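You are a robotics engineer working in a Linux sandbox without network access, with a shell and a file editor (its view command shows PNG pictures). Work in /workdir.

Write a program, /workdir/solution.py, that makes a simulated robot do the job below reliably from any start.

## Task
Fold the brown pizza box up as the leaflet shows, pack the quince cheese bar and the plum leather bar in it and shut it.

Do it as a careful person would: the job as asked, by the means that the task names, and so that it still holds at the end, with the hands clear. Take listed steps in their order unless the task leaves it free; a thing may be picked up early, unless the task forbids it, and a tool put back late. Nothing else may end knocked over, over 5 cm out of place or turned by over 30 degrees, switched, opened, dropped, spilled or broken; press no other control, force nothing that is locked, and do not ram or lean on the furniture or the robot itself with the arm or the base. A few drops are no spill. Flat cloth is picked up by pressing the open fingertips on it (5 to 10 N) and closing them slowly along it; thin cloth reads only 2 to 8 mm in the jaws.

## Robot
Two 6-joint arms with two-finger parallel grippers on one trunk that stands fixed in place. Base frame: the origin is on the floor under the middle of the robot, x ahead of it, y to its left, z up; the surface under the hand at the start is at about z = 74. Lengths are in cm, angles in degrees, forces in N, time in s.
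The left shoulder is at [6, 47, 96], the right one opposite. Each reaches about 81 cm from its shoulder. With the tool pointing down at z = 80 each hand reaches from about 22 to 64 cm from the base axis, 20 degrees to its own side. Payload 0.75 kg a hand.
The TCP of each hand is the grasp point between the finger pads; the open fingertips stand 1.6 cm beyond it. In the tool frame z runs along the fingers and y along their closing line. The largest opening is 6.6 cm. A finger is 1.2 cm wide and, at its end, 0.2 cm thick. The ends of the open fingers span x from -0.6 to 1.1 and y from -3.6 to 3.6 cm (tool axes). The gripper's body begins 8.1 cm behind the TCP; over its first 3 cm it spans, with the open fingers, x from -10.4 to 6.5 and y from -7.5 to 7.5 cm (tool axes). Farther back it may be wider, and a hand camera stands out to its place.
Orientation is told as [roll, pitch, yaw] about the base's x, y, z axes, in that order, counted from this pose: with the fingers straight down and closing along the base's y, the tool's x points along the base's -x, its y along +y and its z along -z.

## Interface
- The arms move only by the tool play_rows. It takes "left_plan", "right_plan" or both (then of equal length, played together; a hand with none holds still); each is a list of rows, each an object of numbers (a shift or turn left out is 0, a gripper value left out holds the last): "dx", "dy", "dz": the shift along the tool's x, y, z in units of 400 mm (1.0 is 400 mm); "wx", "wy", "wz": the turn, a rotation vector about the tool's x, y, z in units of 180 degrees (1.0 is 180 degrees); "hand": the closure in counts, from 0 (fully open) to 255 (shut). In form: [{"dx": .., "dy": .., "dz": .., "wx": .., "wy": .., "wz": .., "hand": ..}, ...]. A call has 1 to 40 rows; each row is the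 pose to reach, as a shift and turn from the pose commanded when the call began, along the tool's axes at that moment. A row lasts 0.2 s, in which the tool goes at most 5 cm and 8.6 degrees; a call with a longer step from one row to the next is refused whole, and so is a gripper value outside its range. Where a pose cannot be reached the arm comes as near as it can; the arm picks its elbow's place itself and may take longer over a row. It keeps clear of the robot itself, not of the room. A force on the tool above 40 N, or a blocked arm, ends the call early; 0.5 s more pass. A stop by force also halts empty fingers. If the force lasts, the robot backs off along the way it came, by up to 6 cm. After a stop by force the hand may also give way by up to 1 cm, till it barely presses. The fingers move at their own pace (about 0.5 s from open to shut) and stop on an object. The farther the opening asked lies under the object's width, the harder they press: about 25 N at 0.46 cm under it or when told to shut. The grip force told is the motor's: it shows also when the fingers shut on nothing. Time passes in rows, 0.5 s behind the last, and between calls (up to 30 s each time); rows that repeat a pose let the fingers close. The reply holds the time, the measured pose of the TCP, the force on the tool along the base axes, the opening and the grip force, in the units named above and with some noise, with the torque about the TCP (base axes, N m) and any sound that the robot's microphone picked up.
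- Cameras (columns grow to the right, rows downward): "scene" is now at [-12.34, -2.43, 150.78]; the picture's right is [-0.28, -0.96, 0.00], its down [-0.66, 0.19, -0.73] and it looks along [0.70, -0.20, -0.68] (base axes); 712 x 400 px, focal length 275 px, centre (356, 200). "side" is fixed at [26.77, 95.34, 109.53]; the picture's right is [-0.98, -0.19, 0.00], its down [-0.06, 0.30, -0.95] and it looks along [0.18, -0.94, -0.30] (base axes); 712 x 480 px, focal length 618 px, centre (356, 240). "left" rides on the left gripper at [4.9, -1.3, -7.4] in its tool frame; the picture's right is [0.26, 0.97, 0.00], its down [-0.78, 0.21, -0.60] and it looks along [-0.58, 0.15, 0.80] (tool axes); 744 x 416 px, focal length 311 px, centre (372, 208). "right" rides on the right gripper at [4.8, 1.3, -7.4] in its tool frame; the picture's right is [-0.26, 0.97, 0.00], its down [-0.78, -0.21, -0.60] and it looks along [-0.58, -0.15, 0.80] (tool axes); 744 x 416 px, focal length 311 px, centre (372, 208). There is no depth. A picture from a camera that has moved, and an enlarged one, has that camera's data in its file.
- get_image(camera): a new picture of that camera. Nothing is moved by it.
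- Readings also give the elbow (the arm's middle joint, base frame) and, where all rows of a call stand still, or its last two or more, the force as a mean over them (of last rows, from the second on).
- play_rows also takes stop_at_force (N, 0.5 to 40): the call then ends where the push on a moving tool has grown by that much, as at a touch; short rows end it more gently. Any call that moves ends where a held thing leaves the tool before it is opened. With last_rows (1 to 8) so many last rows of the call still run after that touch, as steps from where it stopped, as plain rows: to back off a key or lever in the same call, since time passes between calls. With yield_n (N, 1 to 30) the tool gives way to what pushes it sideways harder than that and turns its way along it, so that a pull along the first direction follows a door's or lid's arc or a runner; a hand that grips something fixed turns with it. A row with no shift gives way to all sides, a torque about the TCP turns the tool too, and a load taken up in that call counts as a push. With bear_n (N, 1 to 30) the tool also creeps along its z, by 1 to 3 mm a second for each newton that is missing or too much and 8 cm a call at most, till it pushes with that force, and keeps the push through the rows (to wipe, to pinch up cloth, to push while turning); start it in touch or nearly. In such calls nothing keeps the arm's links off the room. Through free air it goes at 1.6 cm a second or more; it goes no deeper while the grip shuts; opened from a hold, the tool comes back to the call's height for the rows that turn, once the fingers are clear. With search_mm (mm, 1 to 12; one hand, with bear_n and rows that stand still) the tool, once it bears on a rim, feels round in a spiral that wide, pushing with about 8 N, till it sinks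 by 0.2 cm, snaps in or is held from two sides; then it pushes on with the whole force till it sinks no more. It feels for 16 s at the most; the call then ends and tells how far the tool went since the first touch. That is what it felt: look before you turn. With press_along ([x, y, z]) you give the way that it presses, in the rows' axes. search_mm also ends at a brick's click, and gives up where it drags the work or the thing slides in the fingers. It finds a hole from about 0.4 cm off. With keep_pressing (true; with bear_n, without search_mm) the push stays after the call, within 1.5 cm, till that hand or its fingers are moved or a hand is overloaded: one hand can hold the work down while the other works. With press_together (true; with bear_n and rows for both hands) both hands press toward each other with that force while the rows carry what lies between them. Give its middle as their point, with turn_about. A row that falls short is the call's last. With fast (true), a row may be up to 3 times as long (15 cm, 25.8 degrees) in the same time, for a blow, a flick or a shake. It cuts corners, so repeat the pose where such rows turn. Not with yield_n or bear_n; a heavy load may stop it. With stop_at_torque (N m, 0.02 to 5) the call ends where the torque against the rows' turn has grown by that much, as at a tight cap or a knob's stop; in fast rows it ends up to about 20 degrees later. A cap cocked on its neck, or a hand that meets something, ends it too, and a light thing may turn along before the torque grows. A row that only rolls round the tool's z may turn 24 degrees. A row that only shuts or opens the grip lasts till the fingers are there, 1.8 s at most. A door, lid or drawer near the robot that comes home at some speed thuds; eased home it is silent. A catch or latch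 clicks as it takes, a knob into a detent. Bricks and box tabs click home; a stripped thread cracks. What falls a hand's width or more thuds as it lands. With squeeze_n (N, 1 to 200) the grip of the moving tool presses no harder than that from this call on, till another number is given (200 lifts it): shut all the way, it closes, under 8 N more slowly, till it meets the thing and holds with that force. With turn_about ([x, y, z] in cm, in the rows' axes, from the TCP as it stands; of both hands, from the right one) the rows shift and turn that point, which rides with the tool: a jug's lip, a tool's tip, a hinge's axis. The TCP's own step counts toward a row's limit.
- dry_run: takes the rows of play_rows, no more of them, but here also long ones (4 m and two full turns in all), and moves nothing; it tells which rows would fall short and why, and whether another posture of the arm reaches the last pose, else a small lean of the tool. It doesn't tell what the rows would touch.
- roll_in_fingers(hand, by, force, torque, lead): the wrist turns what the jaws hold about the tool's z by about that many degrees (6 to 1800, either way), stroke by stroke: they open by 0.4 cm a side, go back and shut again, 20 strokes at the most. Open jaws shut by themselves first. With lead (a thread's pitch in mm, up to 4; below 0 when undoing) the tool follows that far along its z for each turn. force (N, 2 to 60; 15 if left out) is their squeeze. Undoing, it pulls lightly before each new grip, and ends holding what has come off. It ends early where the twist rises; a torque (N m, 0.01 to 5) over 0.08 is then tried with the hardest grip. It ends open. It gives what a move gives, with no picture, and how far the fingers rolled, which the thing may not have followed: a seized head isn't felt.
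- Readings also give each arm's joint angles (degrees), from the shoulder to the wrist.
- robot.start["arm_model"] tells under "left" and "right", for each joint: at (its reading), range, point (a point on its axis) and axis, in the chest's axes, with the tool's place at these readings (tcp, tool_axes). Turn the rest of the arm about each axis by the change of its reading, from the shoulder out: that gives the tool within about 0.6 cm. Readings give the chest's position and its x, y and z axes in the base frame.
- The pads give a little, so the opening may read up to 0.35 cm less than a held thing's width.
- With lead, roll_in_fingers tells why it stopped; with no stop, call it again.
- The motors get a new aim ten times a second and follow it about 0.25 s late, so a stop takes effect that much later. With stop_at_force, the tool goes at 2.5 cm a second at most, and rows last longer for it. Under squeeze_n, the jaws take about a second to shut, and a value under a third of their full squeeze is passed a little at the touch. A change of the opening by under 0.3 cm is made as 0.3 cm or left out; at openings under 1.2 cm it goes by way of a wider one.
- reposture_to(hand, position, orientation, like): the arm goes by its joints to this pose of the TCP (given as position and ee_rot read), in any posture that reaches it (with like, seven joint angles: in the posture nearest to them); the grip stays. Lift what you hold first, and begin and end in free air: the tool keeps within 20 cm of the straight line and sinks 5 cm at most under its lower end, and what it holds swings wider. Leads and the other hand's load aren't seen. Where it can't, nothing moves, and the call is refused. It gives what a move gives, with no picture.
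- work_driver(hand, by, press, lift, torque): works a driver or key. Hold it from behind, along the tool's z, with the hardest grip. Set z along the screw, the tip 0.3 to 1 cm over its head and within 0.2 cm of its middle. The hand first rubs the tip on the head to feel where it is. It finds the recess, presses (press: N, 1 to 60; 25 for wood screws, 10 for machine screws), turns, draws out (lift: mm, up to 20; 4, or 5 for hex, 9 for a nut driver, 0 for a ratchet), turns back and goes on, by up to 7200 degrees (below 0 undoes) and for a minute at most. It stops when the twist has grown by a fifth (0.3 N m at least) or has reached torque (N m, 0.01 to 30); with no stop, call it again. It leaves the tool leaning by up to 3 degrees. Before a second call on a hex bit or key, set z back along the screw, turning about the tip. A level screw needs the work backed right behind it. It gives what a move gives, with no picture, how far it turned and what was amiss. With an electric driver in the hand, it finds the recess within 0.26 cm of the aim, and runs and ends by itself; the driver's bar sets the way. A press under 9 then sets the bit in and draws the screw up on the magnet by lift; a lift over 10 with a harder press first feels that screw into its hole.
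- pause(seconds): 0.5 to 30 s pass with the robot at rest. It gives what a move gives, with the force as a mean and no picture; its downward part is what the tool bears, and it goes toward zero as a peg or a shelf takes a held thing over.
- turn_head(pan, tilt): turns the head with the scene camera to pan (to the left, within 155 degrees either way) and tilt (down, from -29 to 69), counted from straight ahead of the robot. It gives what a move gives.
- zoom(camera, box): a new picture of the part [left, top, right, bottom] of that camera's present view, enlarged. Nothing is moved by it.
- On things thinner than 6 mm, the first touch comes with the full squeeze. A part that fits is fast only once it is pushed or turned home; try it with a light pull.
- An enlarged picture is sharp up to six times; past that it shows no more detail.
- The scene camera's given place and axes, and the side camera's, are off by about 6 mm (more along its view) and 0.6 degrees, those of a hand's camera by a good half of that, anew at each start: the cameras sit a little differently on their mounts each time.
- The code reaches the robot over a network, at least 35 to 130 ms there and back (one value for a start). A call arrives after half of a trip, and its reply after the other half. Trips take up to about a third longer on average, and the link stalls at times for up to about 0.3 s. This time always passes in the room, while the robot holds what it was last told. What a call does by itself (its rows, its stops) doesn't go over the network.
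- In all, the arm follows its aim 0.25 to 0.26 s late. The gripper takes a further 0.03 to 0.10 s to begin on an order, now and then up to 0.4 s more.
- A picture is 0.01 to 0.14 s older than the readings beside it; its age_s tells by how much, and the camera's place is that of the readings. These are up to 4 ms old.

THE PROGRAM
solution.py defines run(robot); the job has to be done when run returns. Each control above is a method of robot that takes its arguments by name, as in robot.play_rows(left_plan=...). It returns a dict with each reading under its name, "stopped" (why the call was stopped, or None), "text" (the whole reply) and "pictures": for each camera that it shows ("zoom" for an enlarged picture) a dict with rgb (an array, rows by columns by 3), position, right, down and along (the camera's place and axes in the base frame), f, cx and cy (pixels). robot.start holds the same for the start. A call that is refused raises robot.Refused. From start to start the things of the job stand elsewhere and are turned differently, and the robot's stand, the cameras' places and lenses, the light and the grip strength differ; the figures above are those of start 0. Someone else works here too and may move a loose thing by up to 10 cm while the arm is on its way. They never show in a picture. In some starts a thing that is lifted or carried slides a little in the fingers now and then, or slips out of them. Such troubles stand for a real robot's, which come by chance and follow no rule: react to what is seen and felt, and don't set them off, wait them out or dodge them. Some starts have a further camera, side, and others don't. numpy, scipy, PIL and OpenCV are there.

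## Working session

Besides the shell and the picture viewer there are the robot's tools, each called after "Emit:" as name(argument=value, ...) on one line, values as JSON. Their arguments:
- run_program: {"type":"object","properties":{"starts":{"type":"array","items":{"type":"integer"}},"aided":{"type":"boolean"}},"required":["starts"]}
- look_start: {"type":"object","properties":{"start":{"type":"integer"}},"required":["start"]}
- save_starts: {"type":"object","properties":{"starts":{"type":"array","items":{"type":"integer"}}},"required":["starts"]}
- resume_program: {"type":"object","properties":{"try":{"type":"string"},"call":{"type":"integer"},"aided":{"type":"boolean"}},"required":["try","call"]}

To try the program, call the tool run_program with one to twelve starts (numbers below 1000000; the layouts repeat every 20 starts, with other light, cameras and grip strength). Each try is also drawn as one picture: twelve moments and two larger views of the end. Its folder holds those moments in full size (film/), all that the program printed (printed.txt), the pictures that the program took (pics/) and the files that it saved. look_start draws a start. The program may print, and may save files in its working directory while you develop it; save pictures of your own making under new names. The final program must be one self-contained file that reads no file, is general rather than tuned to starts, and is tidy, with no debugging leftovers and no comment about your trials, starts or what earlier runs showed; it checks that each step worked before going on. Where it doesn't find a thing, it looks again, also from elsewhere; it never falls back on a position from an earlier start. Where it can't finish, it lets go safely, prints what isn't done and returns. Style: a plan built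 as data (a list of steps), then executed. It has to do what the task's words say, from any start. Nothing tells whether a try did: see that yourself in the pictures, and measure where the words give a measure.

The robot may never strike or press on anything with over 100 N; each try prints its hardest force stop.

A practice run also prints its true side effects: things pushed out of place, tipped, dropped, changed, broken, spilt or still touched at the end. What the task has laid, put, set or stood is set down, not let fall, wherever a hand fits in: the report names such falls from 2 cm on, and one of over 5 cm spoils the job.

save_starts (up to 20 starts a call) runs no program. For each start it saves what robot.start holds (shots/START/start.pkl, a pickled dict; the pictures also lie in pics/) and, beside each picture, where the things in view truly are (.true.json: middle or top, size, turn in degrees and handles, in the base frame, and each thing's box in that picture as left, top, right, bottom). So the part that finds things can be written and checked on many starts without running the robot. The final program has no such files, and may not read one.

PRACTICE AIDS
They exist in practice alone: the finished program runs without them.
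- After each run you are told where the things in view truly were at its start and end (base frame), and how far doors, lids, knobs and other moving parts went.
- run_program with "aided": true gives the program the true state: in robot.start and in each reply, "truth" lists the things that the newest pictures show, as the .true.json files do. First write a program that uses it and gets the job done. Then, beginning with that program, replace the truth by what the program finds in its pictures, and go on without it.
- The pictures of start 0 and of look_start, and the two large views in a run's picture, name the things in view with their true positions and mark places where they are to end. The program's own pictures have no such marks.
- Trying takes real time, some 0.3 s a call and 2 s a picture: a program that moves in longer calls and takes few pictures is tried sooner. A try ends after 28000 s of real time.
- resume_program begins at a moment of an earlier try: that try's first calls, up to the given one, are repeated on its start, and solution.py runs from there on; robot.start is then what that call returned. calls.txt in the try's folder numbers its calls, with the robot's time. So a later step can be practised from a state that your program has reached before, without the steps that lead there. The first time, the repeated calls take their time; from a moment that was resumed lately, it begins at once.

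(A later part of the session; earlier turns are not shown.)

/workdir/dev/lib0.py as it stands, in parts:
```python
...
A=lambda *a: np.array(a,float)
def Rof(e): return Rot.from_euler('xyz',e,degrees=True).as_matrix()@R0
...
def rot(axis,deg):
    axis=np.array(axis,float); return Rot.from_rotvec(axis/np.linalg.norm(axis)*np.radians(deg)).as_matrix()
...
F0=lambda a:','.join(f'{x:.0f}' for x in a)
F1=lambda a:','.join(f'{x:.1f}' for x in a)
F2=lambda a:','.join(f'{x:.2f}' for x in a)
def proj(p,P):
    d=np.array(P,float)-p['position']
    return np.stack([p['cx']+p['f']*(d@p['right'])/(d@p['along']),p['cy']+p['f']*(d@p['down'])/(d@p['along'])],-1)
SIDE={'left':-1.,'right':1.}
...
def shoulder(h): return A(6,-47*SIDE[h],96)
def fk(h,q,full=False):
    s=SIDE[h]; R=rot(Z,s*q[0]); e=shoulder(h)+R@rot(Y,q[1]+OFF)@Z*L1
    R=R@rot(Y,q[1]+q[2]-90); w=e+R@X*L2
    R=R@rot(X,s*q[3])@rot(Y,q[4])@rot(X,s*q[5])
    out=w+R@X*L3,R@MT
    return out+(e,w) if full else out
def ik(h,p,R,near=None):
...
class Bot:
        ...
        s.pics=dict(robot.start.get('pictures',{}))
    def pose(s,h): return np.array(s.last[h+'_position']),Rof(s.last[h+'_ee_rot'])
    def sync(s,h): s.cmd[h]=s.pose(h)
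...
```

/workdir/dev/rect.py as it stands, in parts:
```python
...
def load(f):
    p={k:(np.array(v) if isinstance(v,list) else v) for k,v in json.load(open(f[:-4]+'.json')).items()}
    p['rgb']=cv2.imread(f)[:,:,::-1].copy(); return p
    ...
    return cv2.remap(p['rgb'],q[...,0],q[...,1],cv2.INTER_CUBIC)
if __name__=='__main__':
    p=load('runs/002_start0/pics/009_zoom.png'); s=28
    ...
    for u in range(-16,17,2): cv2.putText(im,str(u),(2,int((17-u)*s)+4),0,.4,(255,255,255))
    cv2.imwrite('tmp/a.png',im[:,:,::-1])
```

Emit:
run_program(starts=[4,5], aided=true)

```text
start 4: the program ran to its end; ended at 122 s after 116 calls; force stops 0; side effects: none; picture: runs/009_start4/film.png
truly, at the start (base frame, cm): brown pizza box middle [43.6, 7.5, 74.1], turned -14.0 degrees; quince cheese bar middle [50.6, -26.1, 74.8], turned 36.0 degrees; brown pizza box inside top [43.6, 7.6, 74.3], turned -14.0 degrees; plum leather bar middle [61.8, -9.4, 74.8], turned 165.0 degrees; brown pizza box left side middle [32.8, 10.1, 74.1], turned to -0.0 degrees (shut 90.0, open 0.0); brown pizza box inner wall middle [39.2, -10.0, 74.1], turned to -0.0 degrees (shut 90.0, open 0.0); brown pizza box left back ear middle [35.5, 21.1, 74.1], turned to 0.0 degrees (shut 90.0, open 0.0); brown pizza box left front ear middle [30.1, -0.8, 74.1], turned to -0.0 degrees (shut 90.0, open 0.0); brown pizza box wall top middle [40.0, -6.9, 74.1], turned to -0.0 degrees (shut 90.0, open 0.0); brown pizza box back wall middle [46.3, 18.7, 74.1], turned to -0.0 degrees (shut 90.0, open 0.0); brown pizza box front wall middle [40.8, -3.8, 74.1], turned to -0.0 degrees (shut 90.0, open 0.0); brown pizza box right side middle [54.3, 4.8, 74.1], turned to -0.0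 degrees (shut 90.0, open 0.0); brown pizza box right front ear middle [51.6, -6.1, 74.1], turned to -0.0 degrees (shut 90.0, open 0.0); brown pizza box left lid wing middle [39.4, 32.2, 74.1], turned to 0.0 degrees (shut 90.0, open 0.0); brown pizza box right back ear middle [57.0, 15.7, 74.1], turned to 0.0 degrees (shut 90.0, open 0.0); brown pizza box lid middle [49.0, 29.4, 74.1], turned to 0.0 degrees (shut 90.0, open 0.0)
truly, at the end (base frame, cm): brown pizza box middle [43.6, 7.5, 74.1], turned -14.0 degrees; quince cheese bar middle [50.6, -26.1, 74.8], turned 36.0 degrees; brown pizza box inside top [43.6, 7.6, 74.3], turned -14.0 degrees; plum leather bar middle [61.8, -9.4, 74.8], turned 165.0 degrees; brown pizza box left lid wing middle [39.4, 32.2, 74.1], turned to 0.0 degrees (shut 90.0, open 0.0); brown pizza box lid flap middle [51.6, 39.7, 74.1], turned to 0.0 degrees (shut 90.0, open 0.0); brown pizza box lid middle [49.0, 29.4, 74.1], turned to 0.0 degrees (shut 90.0, open 0.0); brown pizza box left back ear middle [35.5, 21.1, 74.1], turned to 0.0 degrees (shut 90.0, open 0.0); brown pizza box back wall middle [46.3, 18.7, 74.1], turned to -0.0 degrees (shut 90.0, open 0.0); brown pizza box right lid wing middle [58.8, 27.4, 74.1], turned to 0.0 degrees (shut 90.0, open 0.0); brown pizza box left side middle [32.8, 10.1, 74.1], turned to -0.0 degrees (shut 90.0, open 0.0); brown pizza box inner wall middle [39.2, -10.0, 74.1], turned to -0.0 degrees (shut 90.0, open 0.0); brown pizza box wall top middle [40.0, -6.9, 74.1], turned to -0.0 degrees (shut 90.0, open 0.0); brown pizza box right back ear middle [57.0, 15.7, 74.1], turned to 0.0 degrees (shut 90.0, open 0.0)
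truly, parts that move: brown pizza box left side turns from 90 (shut) to 0 (open) degrees: -0 at the start, -0 to -0 on the way, -0 at the end; brown pizza box inner wall turns from 90 (shut) to 0 (open) degrees: -0 at the start, -0 to -0 on the way, -0 at the end; brown pizza box left back ear turns from 90 (shut) to 0 (open) degrees: 0 at the start, 0 to 0 on the way, 0 at the end; brown pizza box left front ear turns from 90 (shut) to 0 (open) degrees: -0 at the start, -0 to -0 on the way, -0 at the end; brown pizza box wall top turns from 90 (shut) to 0 (open) degrees: -0 at the start, -0 to -0 on the way, -0 at the end; brown pizza box back wall turns from 90 (shut) to 0 (open) degrees: -0 at the start, -0 to -0 on the way, -0 at the end; brown pizza box front wall turns from 90 (shut) to 0 (open) degrees: -0 at the start, -0 to -0 on the way, -0 at the end; brown pizza box right side turns from 90 (shut) to 0 (open) degrees: -0 at the start, -0 to -0 on the way, -0 at the end

start 5: the program ran to its end; ended at 128 s after 116 calls; force stops 0; side effects: none; picture: runs/009_start5/film.png
truly, at the start (base frame, cm): brown pizza box middle [44.6, 8.8, 74.1], turned -21.0 degrees; quince cheese bar middle [42.1, -19.7, 74.8], turned 64.0 degrees; brown pizza box inside top [44.7, 8.9, 74.3], turned -21.0 degrees; plum leather bar middle [56.0, -16.8, 74.8], turned 120.0 degrees; brown pizza box left side middle [34.3, 12.8, 74.1], turned to -0.0 degrees (shut 90.0, open 0.0); brown pizza box inner wall middle [38.1, -8.0, 74.1], turned to -0.0 degrees (shut 90.0, open 0.0); brown pizza box left back ear middle [38.4, 23.3, 74.1], turned to 0.0 degrees (shut 90.0, open 0.0); brown pizza box left front ear middle [30.2, 2.3, 74.1], turned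 to -0.0 degrees (shut 90.0, open 0.0); brown pizza box wall top middle [39.2, -5.0, 74.1], turned to -0.0 degrees (shut 90.0, open 0.0); brown pizza box right front ear middle [50.8, -5.7, 74.1], turned to -0.0 degrees (shut 90.0, open 0.0); brown pizza box back wall middle [48.8, 19.6, 74.1], turned to -0.0 degrees (shut 90.0, open 0.0); brown pizza box front wall middle [40.4, -2.0, 74.1], turned to -0.0 degrees (shut 90.0, open 0.0); brown pizza box left lid wing middle [43.7, 33.8, 74.1], turned to 0.0 degrees (shut 90.0, open 0.0); brown pizza box right side middle [54.9, 4.8, 74.1], turned to -0.0 degrees (shut 90.0, open 0.0); brown pizza box lid middle [52.9, 29.9, 74.1], turned to 0.0 degrees (shut 90.0, open 0.0); brown pizza box right back ear middle [59.0, 15.3, 74.1], turned to 0.0 degrees (shut 90.0, open 0.0)
truly, at the end (base frame, cm): brown pizza box middle [44.6, 8.8, 74.1], turned -21.0 degrees; quince cheese bar middle [42.1, -19.7, 74.8], turned 64.0 degrees; brown pizza box inside top [44.7, 8.9, 74.3], turned -21.0 degrees; plum leather bar middle [56.0, -16.8, 74.8], turned 120.0 degrees; brown pizza box left lid wing middle [43.7, 33.8, 74.1], turned to 0.0 degrees (shut 90.0, open 0.0); brown pizza box left back ear middle [38.4, 23.3, 74.1], turned to 0.0 degrees (shut 90.0, open 0.0); brown pizza box lid middle [52.9, 29.9, 74.1], turned to 0.0 degrees (shut 90.0, open 0.0); brown pizza box lid flap middle [56.7, 39.7, 74.1], turned to 0.0 degrees (shut 90.0, open 0.0); brown pizza box back wall middle [48.8, 19.6, 74.1], turned to -0.0 degrees (shut 90.0, open 0.0); brown pizza box left side middle [34.3, 12.8, 74.1], turned to -0.0 degrees (shut 90.0, open 0.0); brown pizza box right lid wing middle [62.3, 26.6, 74.1], turned to 0.0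 degrees (shut 90.0, open 0.0); brown pizza box inner wall middle [38.1, -8.0, 74.1], turned to -0.0 degrees (shut 90.0, open 0.0)
truly, parts that move: brown pizza box left side turns from 90 (shut) to 0 (open) degrees: -0 at the start, -0 to -0 on the way, -0 at the end; brown pizza box inner wall turns from 90 (shut) to 0 (open) degrees: -0 at the start, -0 to -0 on the way, -0 at the end; brown pizza box left back ear turns from 90 (shut) to 0 (open) degrees: 0 at the start, 0 to 0 on the way, 0 at the end; brown pizza box left front ear turns from 90 (shut) to 0 (open) degrees: -0 at the start, -0 to -0 on the way, -0 at the end; brown pizza box wall top turns from 90 (shut) to 0 (open) degrees: -0 at the start, -0 to -0 on the way, -0 at the end; brown pizza box right front ear turns from 90 (shut) to 0 (open) degrees: -0 at the start, -0 to -0 on the way, -0 at the end; brown pizza box back wall turns from 90 (shut) to 0 (open) degrees: -0 at the start, -0 to -0 on the way, -0 at the end; brown pizza box front wall turns from 90 (shut) to 0 (open) degrees: -0 at the start, -0 to -0 on the way, -0 at the end
```

```bash
cd /workdir; cat > dev/an1.py <<'E'
import sys,pickle; exec(open('dev/lib0.py').read())
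for run in sys.argv[1:]:
  log=pickle.load(open(run+'/log.pkl','rb'))
  for h in SIDE:
    rows=[]
    for d,r in log:
        if h not in d: continue
        q0,qs=d[h]; qs=np.array([q0]+qs); qm=np.delete(r[h+'_joint angles'],2)
        v=qs[-1]-qs[0]
        rows.append(np.r_[v,qm-qs[-1],len(qs)-1,qs[-1]])
    rows=np.array(rows)
    print(run,h)
    for j in range(6):
        up=rows[rows[:,j]>3,6+j]; dn=rows[rows[:,j]<-3,6+j]
        print(' j',j,'up',F2([up.mean(),up.std()]),'dn',F2([dn.mean(),dn.std()]))
    if run.endswith('4') and h=='right':
        for r in rows[:24]: print(F1(r[:6]).ljust(42),F2(r[6:12]).ljust(36),int(r[12]),F0(r[13:]))
E
python3 dev/an1.py runs/009_start4 runs/009_start5
```

```text
runs/009_start4 left
 j 0 up -0.03,0.10 dn 0.16,0.11
 j 1 up -0.33,0.21 dn 1.08,0.31
 j 2 up -0.39,0.36 dn 0.28,0.27
 j 3 up -0.07,0.25 dn 0.05,0.20
 j 4 up -0.17,0.22 dn 0.40,0.14
 j 5 up -0.22,0.15 dn 0.27,0.28
runs/009_start4 right
 j 0 up 0.03,0.18 dn -0.04,0.29
 j 1 up -0.06,0.16 dn 1.28,0.54
 j 2 up -0.68,0.44 dn -0.10,0.40
 j 3 up -0.38,0.11 dn 0.33,0.41
 j 4 up 0.06,0.44 dn 0.60,0.36
 j 5 up -0.32,0.40 dn -0.14,0.41
-40.2,-27.7,37.2,0.1,-10.3,-60.0           -0.59,0.20,-0.04,0.70,-0.16,-0.69    10 11,-17,119,0,78,-9
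51.8,69.3,-64.8,-7.2,-15.1,32.8            0.34,0.17,-0.55,-0.19,0.93,0.10      17 63,53,54,-7,62,24
-10.9,-19.4,37.2,-0.4,-18.0,-7.9           0.07,1.01,-0.58,0.05,0.93,0.28       4 52,33,91,-8,44,16
5.5,10.1,-25.4,7.8,16.5,-72.3              0.02,-0.20,0.45,-0.53,-0.26,0.27     10 57,43,66,0,61,-56
0.1,0.8,-1.6,-0.0,0.8,0.1                  -0.09,-0.00,0.07,-0.41,0.03,0.05     1 57,44,64,0,62,-56
0.3,-2.0,2.4,-0.1,-0.4,0.3                 -0.19,1.69,-0.61,-0.25,0.31,-0.08    1 58,42,67,0,61,-56
-1.3,-4.7,6.4,0.3,-1.7,-1.5                0.04,1.79,-1.11,-0.31,0.51,0.17      2 56,38,73,0,60,-57
0.1,0.8,-1.3,-0.0,0.4,0.1                  -0.02,0.94,0.07,-0.30,0.08,0.11      1 56,38,72,0,60,-57
-1.0,-0.9,0.8,0.2,0.1,-1.1                 0.06,1.60,-0.80,-0.39,0.18,0.26      1 55,37,73,0,60,-58
1.7,-0.2,-3.5,-0.3,3.7,1.8                 -0.11,1.58,0.14,-0.06,-0.03,-0.15    2 57,37,69,0,64,-57
0.8,11.0,-11.1,1.5,0.7,75.9                -0.23,-0.10,-0.02,-0.26,0.16,-0.17   10 58,48,58,2,65,19
-7.7,-15.4,31.4,2.1,-24.8,0.3              0.24,1.63,-1.15,-0.45,0.76,0.17      3 50,33,89,4,40,20
-1.4,8.2,-21.4,-5.7,27.4,65.3              0.09,-0.19,0.19,0.17,-0.21,-0.32     9 49,41,68,-2,67,85
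0.4,-0.2,0.7,-0.0,-0.5,0.4                 -0.17,-0.03,-0.56,0.10,0.27,-0.30    1 49,41,69,-2,67,85
-0.4,-1.9,2.2,0.0,-0.3,-0.4                0.29,1.47,-0.44,0.08,0.06,0.15       1 49,39,71,-2,66,85
-2.2,-0.9,-1.5,0.2,2.3,-2.3                -0.06,1.29,0.34,-0.10,-0.16,-0.05    2 47,38,69,-2,69,83
-0.4,-0.2,0.0,0.0,0.1,-0.4                 0.06,1.34,0.30,-0.13,-0.16,-0.02     1 46,38,69,-2,69,82
0.9,0.6,-2.0,-0.0,1.4,0.8                  -0.11,0.60,0.52,-0.09,-0.27,-0.37    1 47,39,67,-2,70,83
2.1,3.1,-3.2,-0.1,0.2,2.1                  0.03,-0.31,0.24,0.05,-0.05,-0.37     2 49,42,64,-2,70,85
7.3,9.0,-17.8,0.1,8.2,-40.8                0.01,0.17,-0.95,-0.06,0.90,0.07      6 56,51,46,-2,79,44
-4.4,-17.9,41.6,2.2,-20.2,-0.0             0.16,1.29,-1.05,-0.11,0.80,0.12      5 52,33,88,0,58,44
5.3,10.5,-20.2,4.0,2.1,-82.9               -0.23,0.07,-0.55,-0.33,0.61,0.08     11 57,43,68,4,60,-39
-0.1,-0.2,1.0,0.1,-0.8,-0.2                -0.13,0.24,-1.34,-0.28,0.83,0.16     1 57,43,69,4,60,-39
0.4,1.7,-3.7,-0.2,2.0,0.6                  -0.26,-0.04,-0.06,-0.12,0.07,-0.17   1 58,45,65,4,62,-38
runs/009_start5 left
 j 0 up -0.09,0.11 dn 0.04,0.15
 j 1 up -0.24,0.21 dn 1.15,0.47
 j 2 up -0.69,0.32 dn 0.24,0.28
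 j 3 up -0.07,0.27 dn 0.15,0.13
 j 4 up -0.02,0.19 dn 0.41,0.23
 j 5 up -0.29,0.14 dn 0.06,0.28
runs/009_start5 right
 j 0 up 0.01,0.12 dn -0.07,0.08
 j 1 up -0.02,0.21 dn 1.35,0.51
 j 2 up -0.79,0.30 dn 0.11,0.37
 j 3 up -0.84,0.16 dn -0.18,0.45
 j 4 up -0.15,0.27 dn 0.52,0.30
 j 5 up -0.18,0.27 dn 0.45,0.21
```

```bash
cd /workdir; cat > dev/vis0.py <<'E'
HALF=[(0,-20.7),(2.75,-20.7),(2.9,-21.02),(6.0,-21.02),(6.15,-20.7),(7.55,-20.7),(7.85,-15.14),(7.85,-14.5),(8.15,-14.5),None,(8.45,-14.2),(12.75,-14.2),(13.75,-12.2),(13.75,-8.32),None,(13.95,-8.32),(13.95,8.32),None,(13.75,8.32),(13.75,12.2),(12.75,14.2),(8.45,14.2),None,(7.75,15.1),(8.6,15.3),(9.7,15.95),(10.6,16.95),(11.45,18.2),(12.6,20.4),(12.6,28.1),(7.75,29.9),None,(7.2,30.7),(6.0,35.65),(0,35.65)]
def outline(step=.5):
    P=[];N=[]
    for a,b in zip(HALF,HALF[1:]):
        if a is None or b is None: continue
        a,b=A(*a),A(*b); L=np.linalg.norm(b-a)
        if L<1: continue
        t=(b-a)/L
        for s in np.linspace(.25,L-.25,max(2,int(L/step))):
            p=a+t*s
            for m in (1,-1): P.append((m*p[0],p[1],0)); N.append((m*t[1],-t[0],0))
    return np.array(P),np.array(N)
def cardness(rgb):
    f=cv2.GaussianBlur(rgb.astype(np.float32),(0,0),.7)
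    return f[...,0]-f[...,2],f.sum(2)/3
def samp(im,q): return cv2.remap(im,(q[...,0]-.5).astype(np.float32),(q[...,1]-.5).astype(np.float32),cv2.INTER_LINEAR,borderValue=0)
def moved(p,x):
    R=Rot.from_rotvec(np.radians(x[3:6])).as_matrix()
    return dict(p,position=p['position']+x[:3],right=R@p['right'],down=R@p['down'],along=R@p['along'])
def edge_fit(pic,P,N,sig=(2,2,2,5,5,5),radii=(40,40,25,15,8,5,4,4),x0=None):
    c,l=cardness(pic['rgb']); x=np.zeros(6) if x0 is None else x0.copy(); H,Wd=c.shape
    for rad in radii:
        p=moved(pic,x)
        Q=P+np.where(((p['position']-P)*N).sum(1)>0,0.02,.28)[:,None]*Z
        q=proj(p,Q); t=proj(p,Q+np.cross(Z,N)*.05)-q; n=np.stack([t[:,1],-t[:,0]],1); n/=np.linalg.norm(n,axis=1)[:,None]
        n*=np.sign(((proj(p,Q+N*.05)-q)*n).sum(1))[:,None]
        ok=((Q-p['position'])@p['along']>2)&(q[:,0]>3)&(q[:,0]<Wd-3)&(q[:,1]>3)&(q[:,1]<H-3)
        Q,q,n=Q[ok],q[ok],n[ok]
        s=np.arange(-rad-5,rad+6)
        pr=samp(c,q[:,None]+n[:,None]*s[None,:,None])
        k=np.arange(5,len(s)-6)
        cross=(pr[:,k]>0)&(pr[:,k+1]<=0)&(pr[:,k-5]>12)&(pr[:,k+5]<-10)
        d=s[k]+pr[:,k]/np.maximum(pr[:,k]-pr[:,k+1],1e-3)
        d=np.where(cross,d,1e3); d=d[np.arange(len(d)),np.abs(d).argmin(1)]
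        ok=d<900; Q,n=Q[ok],n[ok]; tgt=q[ok]+n*d[ok,None]
        res=lambda x:((proj(moved(pic,x),Q)-tgt)*n).sum(1)
        for it in range(4):
            r=res(x); J=np.stack([(res(x+e*1e-3)-r)/1e-3 for e in np.eye(6)],1)
            sc=max(rad/5,.6); w=1/(1+(r/sc)**2)/sc**2/4
            Hh=J.T@(J*w[:,None])+np.diag(1/np.array(sig,float)**2)
            x=x-np.linalg.solve(Hh,J.T@(w*r)+x/np.array(sig,float)**2)
    r=res(x)
    return x,int((np.abs(r)<1.5).sum()),len(r),np.median(np.abs(r)) if len(r) else 9,np.linalg.inv(Hh)
E
cat > dev/an2.py <<'E'
import sys,pickle; exec(open('dev/lib0.py').read()); exec(open('dev/vis0.py').read())
def true_box(T):
    T={t['name'].replace('brown pizza box ',''):t for t in T}
    M={'brown pizza box':(0,0),'back wall':(0,11.57),'front wall':(0,-11.57),'inner wall':(0,-18.02),'left back ear':(-11.05,11.26),'left front ear':(-11.05,-11.26),'right back ear':(11.05,11.26),'right front ear':(11.05,-11.26),'left side':(-11.06,0),'right side':(11.06,0),'lid':(0,22.63),'wall top':(0,-14.81),'left lid wing':(-9.95,22.98),'right lid wing':(9.95,22.98)}
    n=[k for k in M if k in T]; a=np.array([complex(*M[k]) for k in n]); b=np.array([complex(*T[k]['centre'][:2]) for k in n])
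    r=((b-b.mean())*(a-a.mean()).conj()).sum(); r/=abs(r); c=b.mean()-r*a.mean()
    return A(c.real,c.imag,74),rot(Z,np.degrees(np.angle(r)))
if __name__=='__main__':
 P0,N0=outline()
 for run in sys.argv[1:]:
  recs=pickle.load(open(run+'/recs.pkl','rb')); ims=[]; out=[]
  c,B=true_box(sum([r[2]['truth'] for r in recs],[]))
  P,N=c+P0@B.T,N0@B.T
  for h,pic,r in recs:
    x,ni,n,med,C=edge_fit(pic,P,N,radii=(60,60,40,40,25,15,8,5,4,4))
    p=A(*r[h+'_position']); R=Rof(r[h+'_ee_rot']); t=p+R@A(.4,0,1.6)
    D=Rot.from_rotvec(np.radians(x[3:])).as_matrix(); t2=pic['position']+x[:3]+D@(t-pic['position'])
    q=np.delete(r[h+'_joint angles'],2)
    print(h[0],ni,n,f'{med:.2f}','tip',F2(t2-t).ljust(18),'rot',F1(x[3:]).ljust(15),'tool',F1(R.T@x[3:]).ljust(15),F0(q),'sd',F2(np.sqrt(np.diag(C))[:3]))
    out.append((h,q,p,R,t2,D@R,ni,n,med))
    im=pic['rgb'][:,:,::-1].copy()
    for u in proj(moved(pic,x),P+Z*.15):
        if abs(u).max()<2000: cv2.circle(im,(int(u[0]),int(u[1])),2,(0,0,255),-1)
    ims.append(cv2.resize(im,(372,208),interpolation=cv2.INTER_AREA))
  pickle.dump(out,open(run+'/fit.pkl','wb'))
  cv2.imwrite('tmp/a.png',np.vstack([np.hstack(ims[k:k+4]) for k in range(0,36,4)]))
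E
python3 dev/an2.py runs/009_start4 runs/009_start5
```

```text
l 46 46 0.06 tip 0.21,0.09,-1.15    rot 1.6,1.1,-1.0    tool 1.6,1.3,0.7     47,31,95,12,45,-63 sd 1.22,1.96,0.87
l 46 46 0.05 tip 0.72,0.50,-1.19    rot 2.5,0.8,-0.5    tool 0.0,2.6,0.6     55,35,83,-0,55,-16 sd 0.74,0.57,0.64
l 75 75 0.19 tip 1.12,1.35,-1.44    rot 2.9,0.5,-0.2    tool -2.1,-1.9,0.9   64,39,73,-12,49,127 sd 0.11,0.06,0.09
l 79 79 0.17 tip 1.18,1.20,-1.44    rot 3.4,0.9,-0.3    tool -2.7,-2.1,1.0   65,49,56,-12,55,126 sd 0.07,0.12,0.06
l 71 71 0.07 tip 0.99,0.97,-1.25    rot 2.9,1.2,-0.1    tool -2.8,-1.3,0.8   55,27,93,-13,42,112 sd 0.35,0.48,0.26
l 25 25 0.09 tip 0.21,1.15,-0.63    rot 3.2,0.3,-0.0    tool -3.1,0.7,0.2    50,44,68,4,59,41 sd 1.41,0.47,0.63
l 49 49 0.12 tip 1.11,0.99,-1.21    rot 2.5,1.0,-0.6    tool -2.2,1.4,0.8    57,30,98,-4,39,53 sd 0.14,0.29,0.10
l 26 26 0.07 tip 1.09,1.09,-1.22    rot 2.7,1.0,-0.6    tool -2.4,1.4,0.8    57,35,98,-5,34,53 sd 0.34,0.31,1.10
l 49 49 0.07 tip 0.49,0.37,-1.20    rot 2.2,1.3,-0.7    tool 2.4,0.7,0.8     52,36,83,-0,44,-78 sd 0.33,0.30,0.12
l 62 62 0.12 tip 1.34,1.26,-1.45    rot 3.3,0.5,0.0     tool -2.4,-2.1,1.0   64,39,81,-17,37,128 sd 0.08,0.10,0.08
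l 45 45 0.10 tip 0.39,0.19,-1.18    rot 2.0,0.8,-0.6    tool 0.9,1.9,0.6     48,38,81,7,46,-45 sd 0.85,0.42,0.25
l 46 46 0.07 tip 0.43,0.18,-1.11    rot 2.0,0.9,-0.6    tool 1.0,1.9,0.6     47,42,72,7,50,-46 sd 0.84,0.48,0.31
l 42 42 0.05 tip 0.43,0.47,-1.04    rot 2.0,1.3,-0.7    tool 2.3,0.9,0.7     53,41,72,0,66,-72 sd 0.46,0.40,0.33
l 42 42 0.09 tip 0.63,0.54,-1.09    rot 2.2,1.1,-0.7    tool 1.0,2.3,0.5     53,47,63,4,64,-34 sd 0.48,0.21,0.08
l 29 29 0.09 tip 0.50,0.18,-1.19    rot 2.2,0.7,-0.5    tool 0.9,2.2,0.5     58,40,78,-1,62,-36 sd 1.08,1.96,1.11
l 28 28 0.09 tip 0.74,0.58,-1.21    rot 2.7,0.5,-0.4    tool 0.7,2.6,0.5     62,42,73,-2,63,-32 sd 0.97,0.56,1.15
l 47 47 0.14 tip 1.23,1.15,-1.28    rot 3.0,0.6,0.0     tool -2.9,-0.1,0.8   57,37,80,-14,49,79 sd 0.14,0.20,0.10
l 36 36 0.13 tip 1.20,0.98,-1.12    rot 2.3,0.4,-0.4    tool -1.4,1.8,0.8    63,47,65,-7,60,24 sd 0.21,0.09,0.34
r 130 130 0.18 tip -0.28,-0.61,-0.16  rot -2.6,-0.3,2.0   tool 1.7,1.4,-2.4    63,53,54,-7,63,24 sd 0.05,0.05,0.06
r 65 66 0.12 tip -0.24,-0.63,-0.04  rot -2.4,0.9,2.2    tool 0.8,2.0,-2.6    52,34,91,-8,45,16 sd 0.09,0.04,0.07
r 102 102 0.22 tip 0.55,-0.94,0.05    rot -2.3,0.5,2.3    tool -1.6,1.6,-2.5   57,43,66,-0,61,-56 sd 0.35,0.11,0.07
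r 110 110 0.20 tip 0.50,-0.95,0.06    rot -2.3,0.5,2.3    tool -1.6,1.7,-2.4   57,39,69,0,64,-57 sd 0.14,0.06,0.05
r 136 136 0.27 tip -0.37,-0.56,-0.09  rot -2.4,-0.0,2.3   tool 1.6,1.6,-2.5    58,48,58,1,65,19 sd 0.07,0.06,0.05
r 83 83 0.16 tip -0.53,-0.43,-0.12  rot -2.4,0.4,2.6    tool 1.2,1.9,-2.8    50,34,88,3,41,20 sd 0.18,0.12,0.14
r 62 63 0.09 tip -0.17,0.39,0.37    rot -2.3,1.7,1.9    tool 2.8,0.2,-2.0    49,41,68,-2,67,84 sd 0.66,0.36,0.28
r 67 68 0.13 tip -0.19,0.41,0.41    rot -2.3,1.6,1.9    tool 2.8,0.1,-2.0    49,41,64,-2,70,85 sd 0.73,0.39,0.26
r 87 87 0.13 tip -0.33,-0.50,-0.03  rot -2.2,0.6,2.2    tool 1.8,1.1,-2.4    56,51,45,-2,80,44 sd 0.14,0.19,0.10
r 57 57 0.10 tip -0.27,-0.24,0.26   rot -2.0,1.1,2.4    tool 1.9,1.4,-2.4    52,34,87,0,59,44 sd 0.13,0.14,0.14
r 63 63 0.12 tip 0.11,-0.89,-0.08   rot -2.2,-0.0,2.5   tool -0.5,2.1,-2.5   57,43,67,4,61,-39 sd 0.30,0.17,0.16
r 73 73 0.11 tip 0.18,-0.93,-0.02   rot -2.1,0.2,2.5    tool -0.7,2.0,-2.5   58,39,72,4,61,-38 sd 0.26,0.09,0.18
r 92 93 0.13 tip 1.08,-1.03,-0.03   rot -2.7,-1.7,0.9   tool -0.7,1.6,-2.8   63,40,89,-55,17,-24 sd 0.30,0.29,0.13
r 113 115 0.26 tip -0.38,-0.51,-0.36  rot -2.1,-0.1,2.9   tool 1.3,1.6,-2.9    55,44,66,10,50,29 sd 0.12,0.12,0.05
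r 53 53 0.14 tip 0.18,0.35,0.20     rot -2.1,1.3,2.2    tool 2.3,-0.8,-2.2   54,45,65,-1,66,107 sd 0.30,0.11,0.31
r 60 60 0.11 tip 0.19,0.33,0.18     rot -2.2,1.1,2.0    tool 2.2,-1.0,-2.1   57,47,57,-1,74,110 sd 0.25,0.13,0.14
r 83 83 0.25 tip -0.35,-0.23,-0.01  rot -2.5,0.9,2.0    tool 1.7,1.7,-2.3    54,38,76,-6,52,45 sd 0.22,0.18,0.28
r 120 120 0.15 tip -0.33,-0.40,0.12   rot -1.8,1.1,2.7    tool 1.2,2.0,-2.5    50,27,94,7,52,26 sd 0.09,0.06,0.09
l 56 56 0.08 tip 0.18,0.66,0.47     rot -2.6,1.9,4.6    tool 0.2,-2.7,-5.0   47,31,95,12,44,-62 sd 0.94,0.66,0.68
l 52 52 0.09 tip -0.16,0.68,0.57    rot -2.7,2.8,3.8    tool 3.1,-1.5,-4.2   55,35,83,-0,55,-16 sd 0.33,0.15,0.26
l 93 93 0.19 tip -0.22,-0.09,0.56   rot -2.2,3.2,3.8    tool -1.3,2.0,-4.9   64,39,74,-12,49,127 sd 0.09,0.14,0.07
l 80 80 0.20 tip -0.25,-0.13,0.47   rot -1.9,3.1,3.4    tool -1.4,1.8,-4.4   65,49,57,-11,55,126 sd 0.11,0.21,0.10
l 69 69 0.07 tip -0.55,0.05,0.32    rot -3.2,1.9,4.1    tool 0.3,2.0,-5.1    55,27,92,-13,42,112 sd 0.85,1.09,0.73
l 30 30 0.07 tip -0.42,0.42,0.96    rot -2.7,2.9,3.5    tool 2.8,1.9,-4.1    50,44,68,4,60,40 sd 0.76,0.52,0.55
l 109 110 0.16 tip -0.47,0.40,0.47    rot -2.9,2.5,4.5    tool 2.3,1.4,-5.2    57,30,98,-4,40,52 sd 0.06,0.10,0.06
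l 93 93 0.13 tip -0.41,0.44,0.44    rot -2.7,2.3,4.7    tool 2.0,1.1,-5.4    57,35,98,-5,34,53 sd 0.04,0.07,0.04
l 64 64 0.08 tip 0.28,0.79,0.51     rot -2.8,2.4,4.3    tool -0.2,-2.3,-5.1  52,36,83,0,45,-78 sd 0.21,0.15,0.10
l 88 88 0.21 tip -0.15,0.08,0.56    rot -2.2,3.1,4.0    tool -1.0,1.5,-5.2   64,39,81,-16,38,128 sd 0.06,0.11,0.06
l 63 63 0.08 tip 0.31,0.90,0.54     rot -2.9,2.7,4.1    tool 1.6,-2.4,-4.9   48,38,81,7,46,-45 sd 0.31,0.15,0.09
l 69 69 0.07 tip 0.25,0.84,0.50     rot -3.2,2.7,3.7    tool 1.6,-2.6,-4.7   47,42,72,7,50,-46 sd 0.38,0.17,0.14
l 52 52 0.10 tip 0.12,0.48,0.53     rot -2.4,2.3,4.0    tool 0.5,-3.3,-4.0   53,41,72,0,67,-72 sd 0.28,0.25,0.17
l 49 49 0.10 tip 0.04,0.69,0.65     rot -2.8,3.0,3.5    tool 2.8,-2.6,-3.9   53,47,63,4,65,-34 sd 0.36,0.18,0.41
l 39 39 0.10 tip -0.30,0.46,0.27    rot -2.5,1.8,4.4    tool 1.6,-2.6,-4.5   58,40,77,-1,62,-36 sd 0.85,0.40,0.86
l 34 34 0.09 tip -0.25,0.53,0.32    rot -2.3,2.1,4.1    tool 1.9,-2.3,-4.3   62,42,73,-1,63,-32 sd 0.73,0.31,0.87
l 127 127 0.28 tip -0.70,0.37,0.24    rot -3.1,2.0,3.8    tool 1.4,1.9,-4.8    57,37,80,-14,49,79 sd 0.09,0.06,0.07
l 48 48 0.11 tip -0.52,0.62,0.54    rot -2.8,3.0,3.5    tool 3.5,0.6,-4.2    63,47,65,-7,60,23 sd 0.16,0.17,0.20
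r 130 130 0.19 tip -1.29,0.17,0.12    rot 2.0,0.7,-1.9    tool -1.5,-0.7,2.3   63,53,54,-8,63,24 sd 0.05,0.05,0.07
r 82 83 0.10 tip -1.08,0.09,0.25    rot 2.3,0.5,-2.5    tool -1.5,-0.9,3.0   52,35,90,-8,45,16 sd 0.08,0.04,0.07
r 105 105 0.21 tip -0.51,-0.44,0.36   rot 2.5,1.7,-1.9    tool -0.3,-2.6,2.4   57,43,66,-1,61,-56 sd 0.11,0.06,0.04
r 108 108 0.18 tip -0.53,-0.39,0.37   rot 2.5,1.7,-1.9    tool -0.4,-2.7,2.3   57,39,70,-0,64,-57 sd 0.12,0.07,0.05
r 140 140 0.21 tip -1.20,0.20,0.38    rot 2.0,0.7,-2.0    tool -1.7,-0.9,2.2   58,48,58,1,65,19 sd 0.07,0.06,0.05
r 115 116 0.13 tip -0.82,0.09,0.31    rot 2.2,0.4,-2.5    tool -1.5,-1.0,2.8   50,34,89,3,41,20 sd 0.12,0.10,0.12
r 134 134 0.18 tip -1.21,0.29,0.30    rot 1.9,0.7,-2.0    tool -1.6,-0.7,2.3   60,49,58,-1,61,25 sd 0.06,0.06,0.06
r 139 139 0.21 tip -1.20,0.29,0.33    rot 1.9,0.7,-2.0    tool -1.6,-0.7,2.3   60,50,57,-1,63,26 sd 0.06,0.06,0.05
r 57 58 0.11 tip -0.56,0.49,0.18    rot 2.1,0.3,-1.9    tool -2.2,0.1,1.9    52,34,87,-0,59,44 sd 0.70,0.47,0.61
r 68 68 0.11 tip -0.57,-0.43,0.50   rot 2.7,1.7,-2.1    tool -1.2,-2.8,2.4   57,43,68,4,61,-38 sd 0.36,0.22,0.16
r 102 104 0.17 tip -0.98,0.25,0.49    rot 2.1,0.6,-2.5    tool -2.0,-0.8,2.5   50,35,87,1,55,14 sd 0.05,0.03,0.06
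r 135 139 0.16 tip -1.00,0.26,0.53    rot 2.1,0.5,-2.5    tool -1.9,-0.8,2.6   50,31,92,1,55,14 sd 0.05,0.03,0.08
r 93 93 0.08 tip -0.58,-0.58,0.31   rot 2.8,1.6,-2.3    tool -0.9,-2.3,3.1   56,35,82,-1,46,-36 sd 0.23,0.17,0.07
r 108 108 0.18 tip -0.48,-0.55,0.35   rot 2.5,2.2,-1.7    tool -0.8,-2.7,2.5   63,41,68,-10,59,-51 sd 0.31,0.14,0.14
r 65 65 0.08 tip -0.52,0.97,0.50    rot 1.3,1.5,-2.1    tool 0.4,1.7,2.3     61,48,60,-4,66,112 sd 0.24,0.12,0.17
r 64 64 0.08 tip -0.39,1.02,0.61    rot 1.3,1.8,-2.3    tool 0.6,1.9,2.5     57,42,66,-4,66,109 sd 0.21,0.11,0.21
r 132 132 0.17 tip -1.21,0.21,0.25    rot 1.9,0.7,-1.8    tool -1.6,-0.8,2.1   62,54,49,0,68,24 sd 0.06,0.06,0.08
r 82 83 0.20 tip -0.73,-0.33,0.31   rot 2.4,0.9,-2.6    tool -0.7,-2.0,3.0   57,35,91,3,39,-23 sd 0.04,0.05,0.04
```

View /workdir/tmp/a.png

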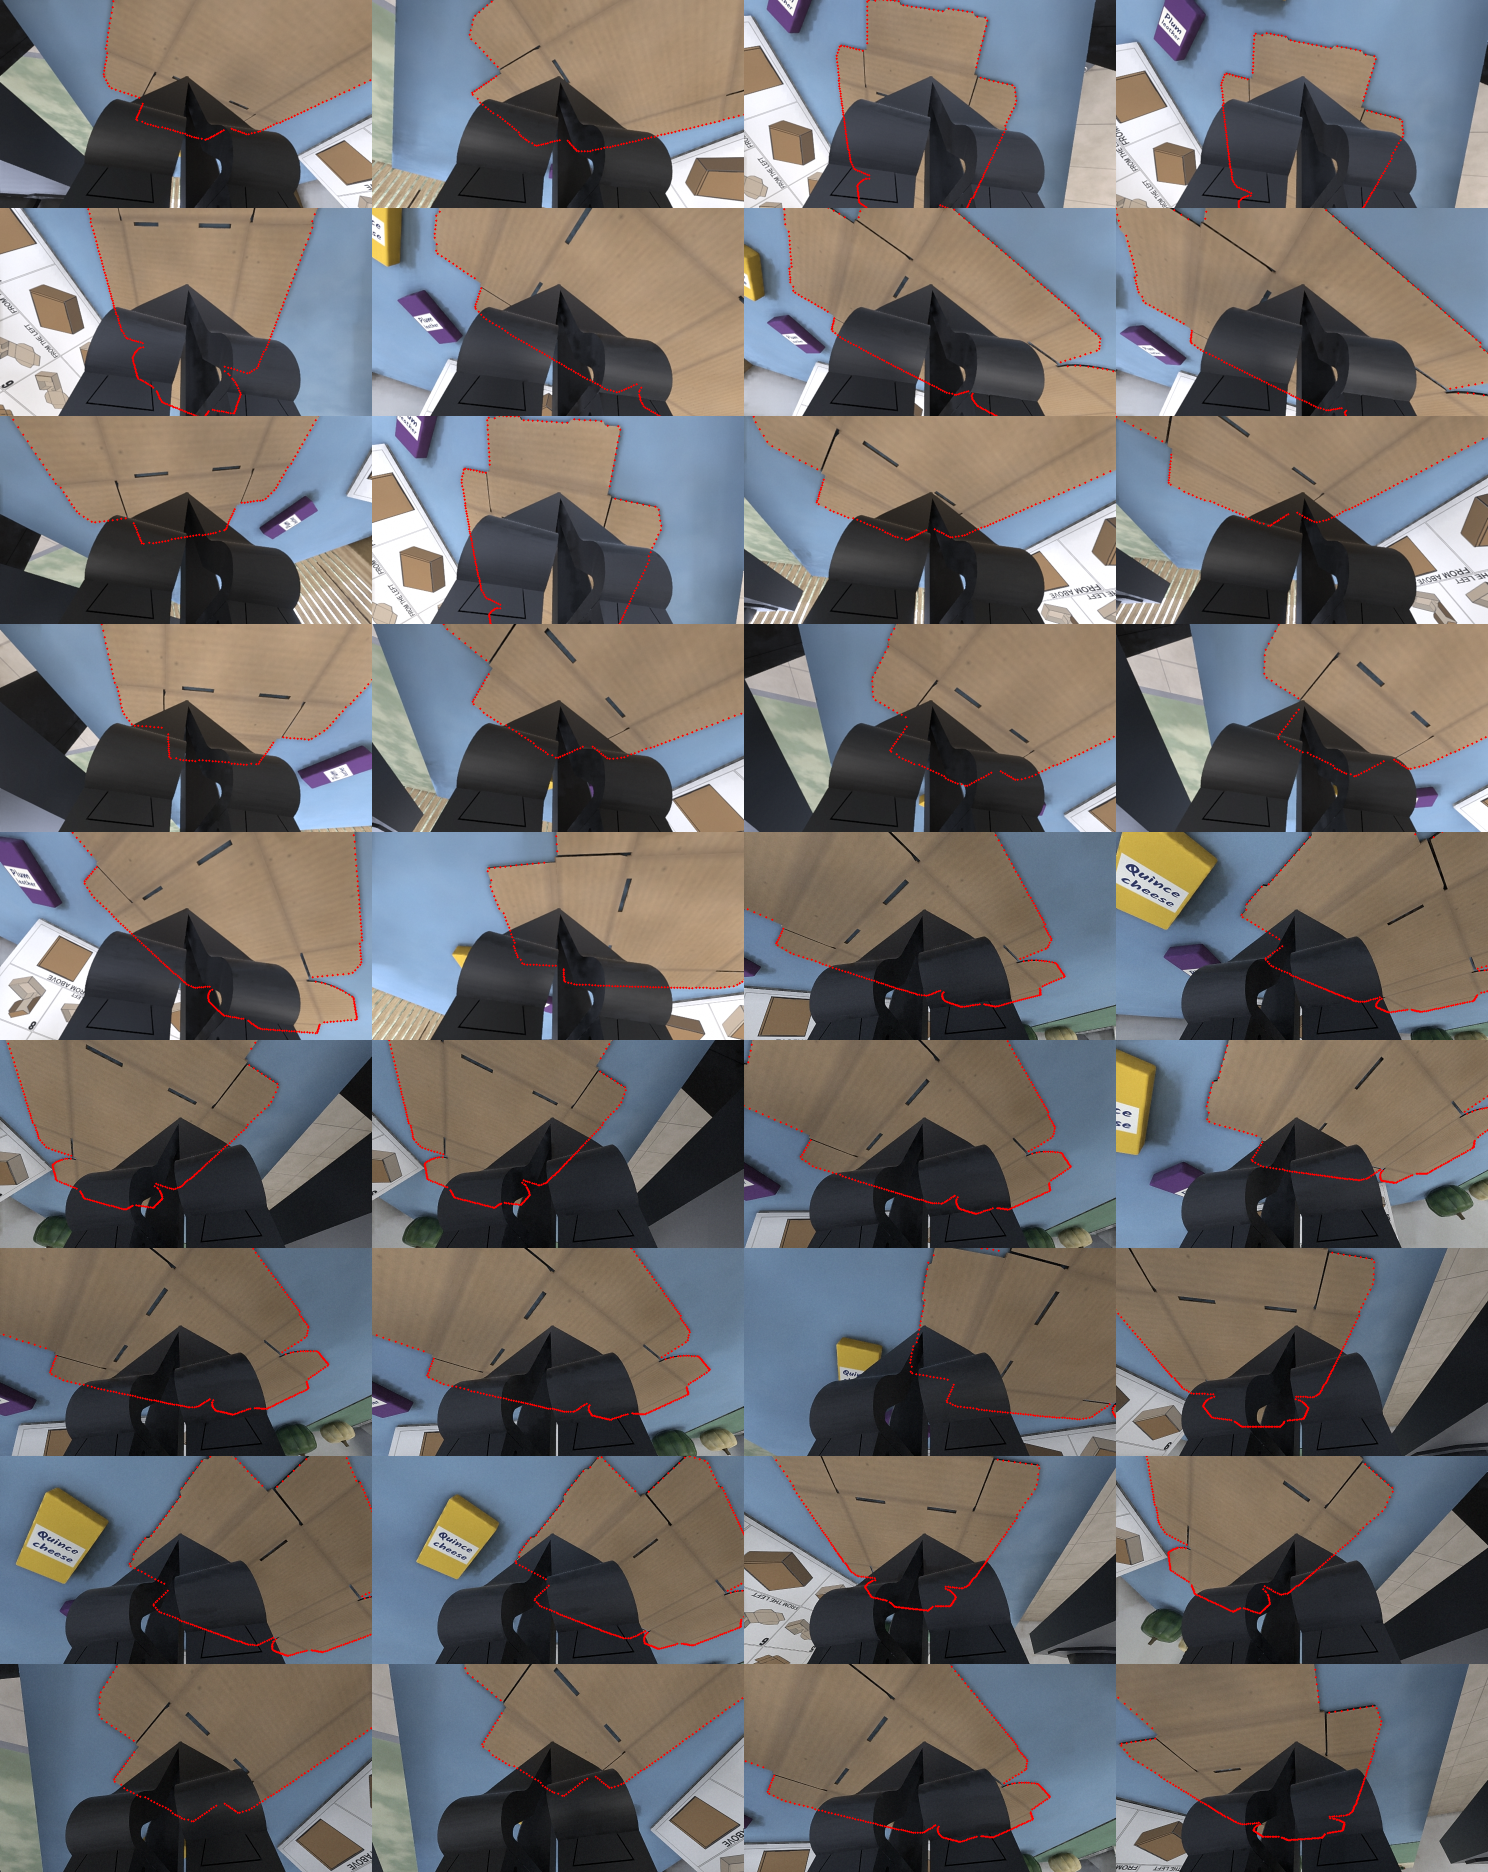

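```bash
cd /workdir
cat > dev/an3.py <<'E'
import sys,pickle; exec(open('dev/lib0.py').read()); exec(open('dev/vis0.py').read())
src=open('dev/an2.py').read(); exec(src[src.index('def true_box'):src.index('if __name__')])
from scipy.optimize import least_squares
P0,N0=outline()
def grav(h,q):
    p,R,e,w=fk(h,q,True); s=shoulder(h); rad=A(np.cos(np.radians(SIDE[h]*q[0])),np.sin(np.radians(SIDE[h]*q[0])),0)
    g=w+R[:,2]*7-R[:,0]*.7
    ms=[((s+e)/2+(e-s)*.2,.8),((e+w)/2,.75),(g,.95)]
    t2=sum(m*((c-s)@rad) for c,m in ms)*.0981; t3=sum(m*((c-e)@rad) for c,m in ms[1:])*.0981
    f=(w-e)/30; tq=np.cross(g-w,-Z)*.95*.0981
    ax=rot(f,SIDE[h]*q[3])@np.cross(Z,rad)
    return A(0,t2,t3,SIDE[h]*tq@f,tq@ax,0)
if __name__=='__main__':
 for run in sys.argv[1:]:
  recs=pickle.load(open(run+'/recs.pkl','rb'))
  c,B=true_box(sum([r[2]['truth'] for r in recs],[]))
  P,N=c+P0@B.T,N0@B.T
  for H in SIDE:
    D=[]
    for h,pic,r in recs:
        if h!=H: continue
        x,ni,n,med,C=edge_fit(pic,P,N,radii=(60,60,40,40,25,15,8,5,4,4))
        p=A(*r[h+'_position']); R=Rof(r[h+'_ee_rot']); q=ik(h,p,R,np.delete(r[h+'_joint angles'],2))
        Rc=np.stack([pic['right'],pic['down'],pic['along']],1); m=moved(pic,x)
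        D.append((q,R.T@(pic['position']-p),R.T@Rc,m['position'],np.stack([m['right'],m['down'],m['along']],1),np.linalg.cholesky(np.linalg.inv(C)).T,grav(h,q)))
    mp=np.mean([d[1] for d in D],0); mR=Rot.from_matrix([d[2] for d in D]).mean().as_matrix()
    for name,sig in (('offs',[3]*6+[.3]*3+[.4]*3+[1e-4]*4+[1e-4]*6),('sag',[3]*6+[.3]*3+[.4]*3+[.3,.3,1,1]+[1e-4]*6),('base',[3]*6+[.3]*3+[.4]*3+[.3,.3,1,1]+[.5]*6)):
        sig=np.array(sig)
        def res(y,raw=False):
            x=y*sig; out=[]
            for q,_,_,pc,Rc,L,g in D:
                p,R=fk(H,q+x[:6]+g*np.r_[0,x[12:16],0])
                Rb=Rot.from_rotvec(np.radians(x[19:22])).as_matrix(); p=Rb@(p-c)+c+x[16:19]; R=Rb@R
                e=np.r_[p+R@(mp+x[6:9])-pc,np.degrees(Rot.from_matrix(R@Rot.from_rotvec(np.radians(x[9:12])).as_matrix()@mR@Rc.T).as_rotvec())]
                out.append(e if raw else L@e)
            return np.array(out) if raw else np.r_[np.ravel(out),y]
        s=least_squares(res,np.zeros(22),loss='soft_l1'); x=s.x*sig
        good=[np.trace(np.linalg.inv(d[5].T@d[5])[:3,:3])<.12 for d in D]
        print(run[-1],H[0],name,f'cost {s.cost:.0f}','dq',F1(x[:6]),'mount',F2(x[6:12]),'sag',F2(x[12:16]),'base',F2(x[16:]),'rms',F2(np.sqrt((res(s.x,True)[good]**2).mean(0))))
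E
python3 dev/an3.py runs/009_start4 runs/009_start5
```

```text
4 l offs cost 86 dq -1.0,0.7,-1.0,-0.1,2.7,-1.7 mount -0.51,0.20,0.98,-0.19,0.06,0.01 sag -0.00,-0.00,-0.00,0.00 base 0.00,-0.00,-0.00,0.00,-0.00,-0.00 rms 0.04,0.21,0.08,0.36,0.21,0.07
4 l sag cost 79 dq -1.0,1.2,-1.3,-0.0,2.6,-1.7 mount -0.49,0.19,0.94,-0.18,0.05,0.01 sag -0.05,0.09,-0.20,0.63 base 0.00,0.00,0.00,0.00,-0.00,-0.00 rms 0.04,0.21,0.08,0.34,0.21,0.08
4 l base cost 35 dq -0.3,-0.2,0.4,0.2,2.5,-0.9 mount -0.38,0.11,0.73,-0.16,-0.05,0.01 sag 0.01,0.08,0.00,-0.72 base 1.13,-0.23,-0.05,-0.11,-0.62,-0.18 rms 0.06,0.11,0.06,0.25,0.19,0.08
4 r offs cost 90 dq -0.1,0.7,-1.0,-0.9,1.8,-2.2 mount 0.37,0.19,-0.27,-0.07,0.56,-0.05 sag -0.00,-0.00,-0.00,0.00 base 0.00,0.00,0.00,-0.00,0.00,-0.00 rms 0.16,0.16,0.10,0.28,0.39,0.11
4 r sag cost 70 dq -0.1,1.6,-1.4,-0.8,1.8,-2.2 mount 0.43,0.15,-0.42,-0.09,0.50,-0.04 sag -0.07,0.05,-1.17,0.01 base 0.00,0.00,0.00,-0.00,0.00,0.00 rms 0.15,0.15,0.11,0.27,0.34,0.13
4 r base cost 43 dq 0.1,-0.8,0.3,-0.8,2.0,-1.9 mount 0.56,0.18,-0.24,-0.00,0.18,-0.04 sag 0.02,-0.08,-0.60,-0.06 base 0.34,0.19,-0.75,-0.50,0.36,0.16 rms 0.13,0.09,0.09,0.11,0.32,0.11
5 l offs cost 82 dq -1.2,-0.7,0.8,3.7,-0.6,1.2 mount 0.57,0.09,-0.35,0.17,-0.03,-0.04 sag 0.00,0.00,0.00,-0.00 base -0.00,0.00,-0.00,-0.00,-0.00,-0.00 rms 0.10,0.15,0.08,0.36,0.23,0.10
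5 l sag cost 56 dq -1.2,-1.4,0.8,3.6,-0.8,1.3 mount 0.55,0.12,-0.08,0.22,-0.09,-0.05 sag 0.02,0.15,0.63,-0.07 base -0.00,0.00,-0.00,-0.00,-0.00,-0.00 rms 0.10,0.12,0.08,0.29,0.25,0.15
5 l base cost 46 dq -1.2,-0.9,0.2,3.6,-0.2,1.3 mount 0.54,0.09,-0.35,0.12,-0.00,-0.04 sag 0.02,0.04,0.12,-0.67 base -0.15,0.13,-0.28,-0.24,-0.01,0.04 rms 0.10,0.16,0.07,0.37,0.24,0.14
5 r offs cost 80 dq -0.4,-0.2,0.3,2.3,-0.7,0.8 mount 0.83,0.46,-0.33,0.22,-0.80,-0.02 sag 0.00,0.00,-0.00,0.00 base -0.00,-0.00,0.00,0.00,-0.00,-0.00 rms 0.11,0.08,0.11,0.17,0.26,0.11
5 r sag cost 57 dq -0.4,-1.3,1.1,2.3,-0.8,0.9 mount 0.79,0.45,-0.17,0.21,-0.72,-0.01 sag 0.09,-0.15,-0.01,0.43 base -0.00,-0.00,-0.00,0.00,-0.00,0.00 rms 0.12,0.06,0.10,0.13,0.28,0.11
5 r base cost 50 dq -0.4,-1.1,1.0,2.4,-0.5,0.8 mount 0.74,0.44,-0.32,0.18,-0.61,-0.01 sag 0.10,-0.23,-0.12,0.29 base 0.01,-0.04,0.04,0.16,-0.25,0.02 rms 0.12,0.06,0.09,0.11,0.29,0.12
```

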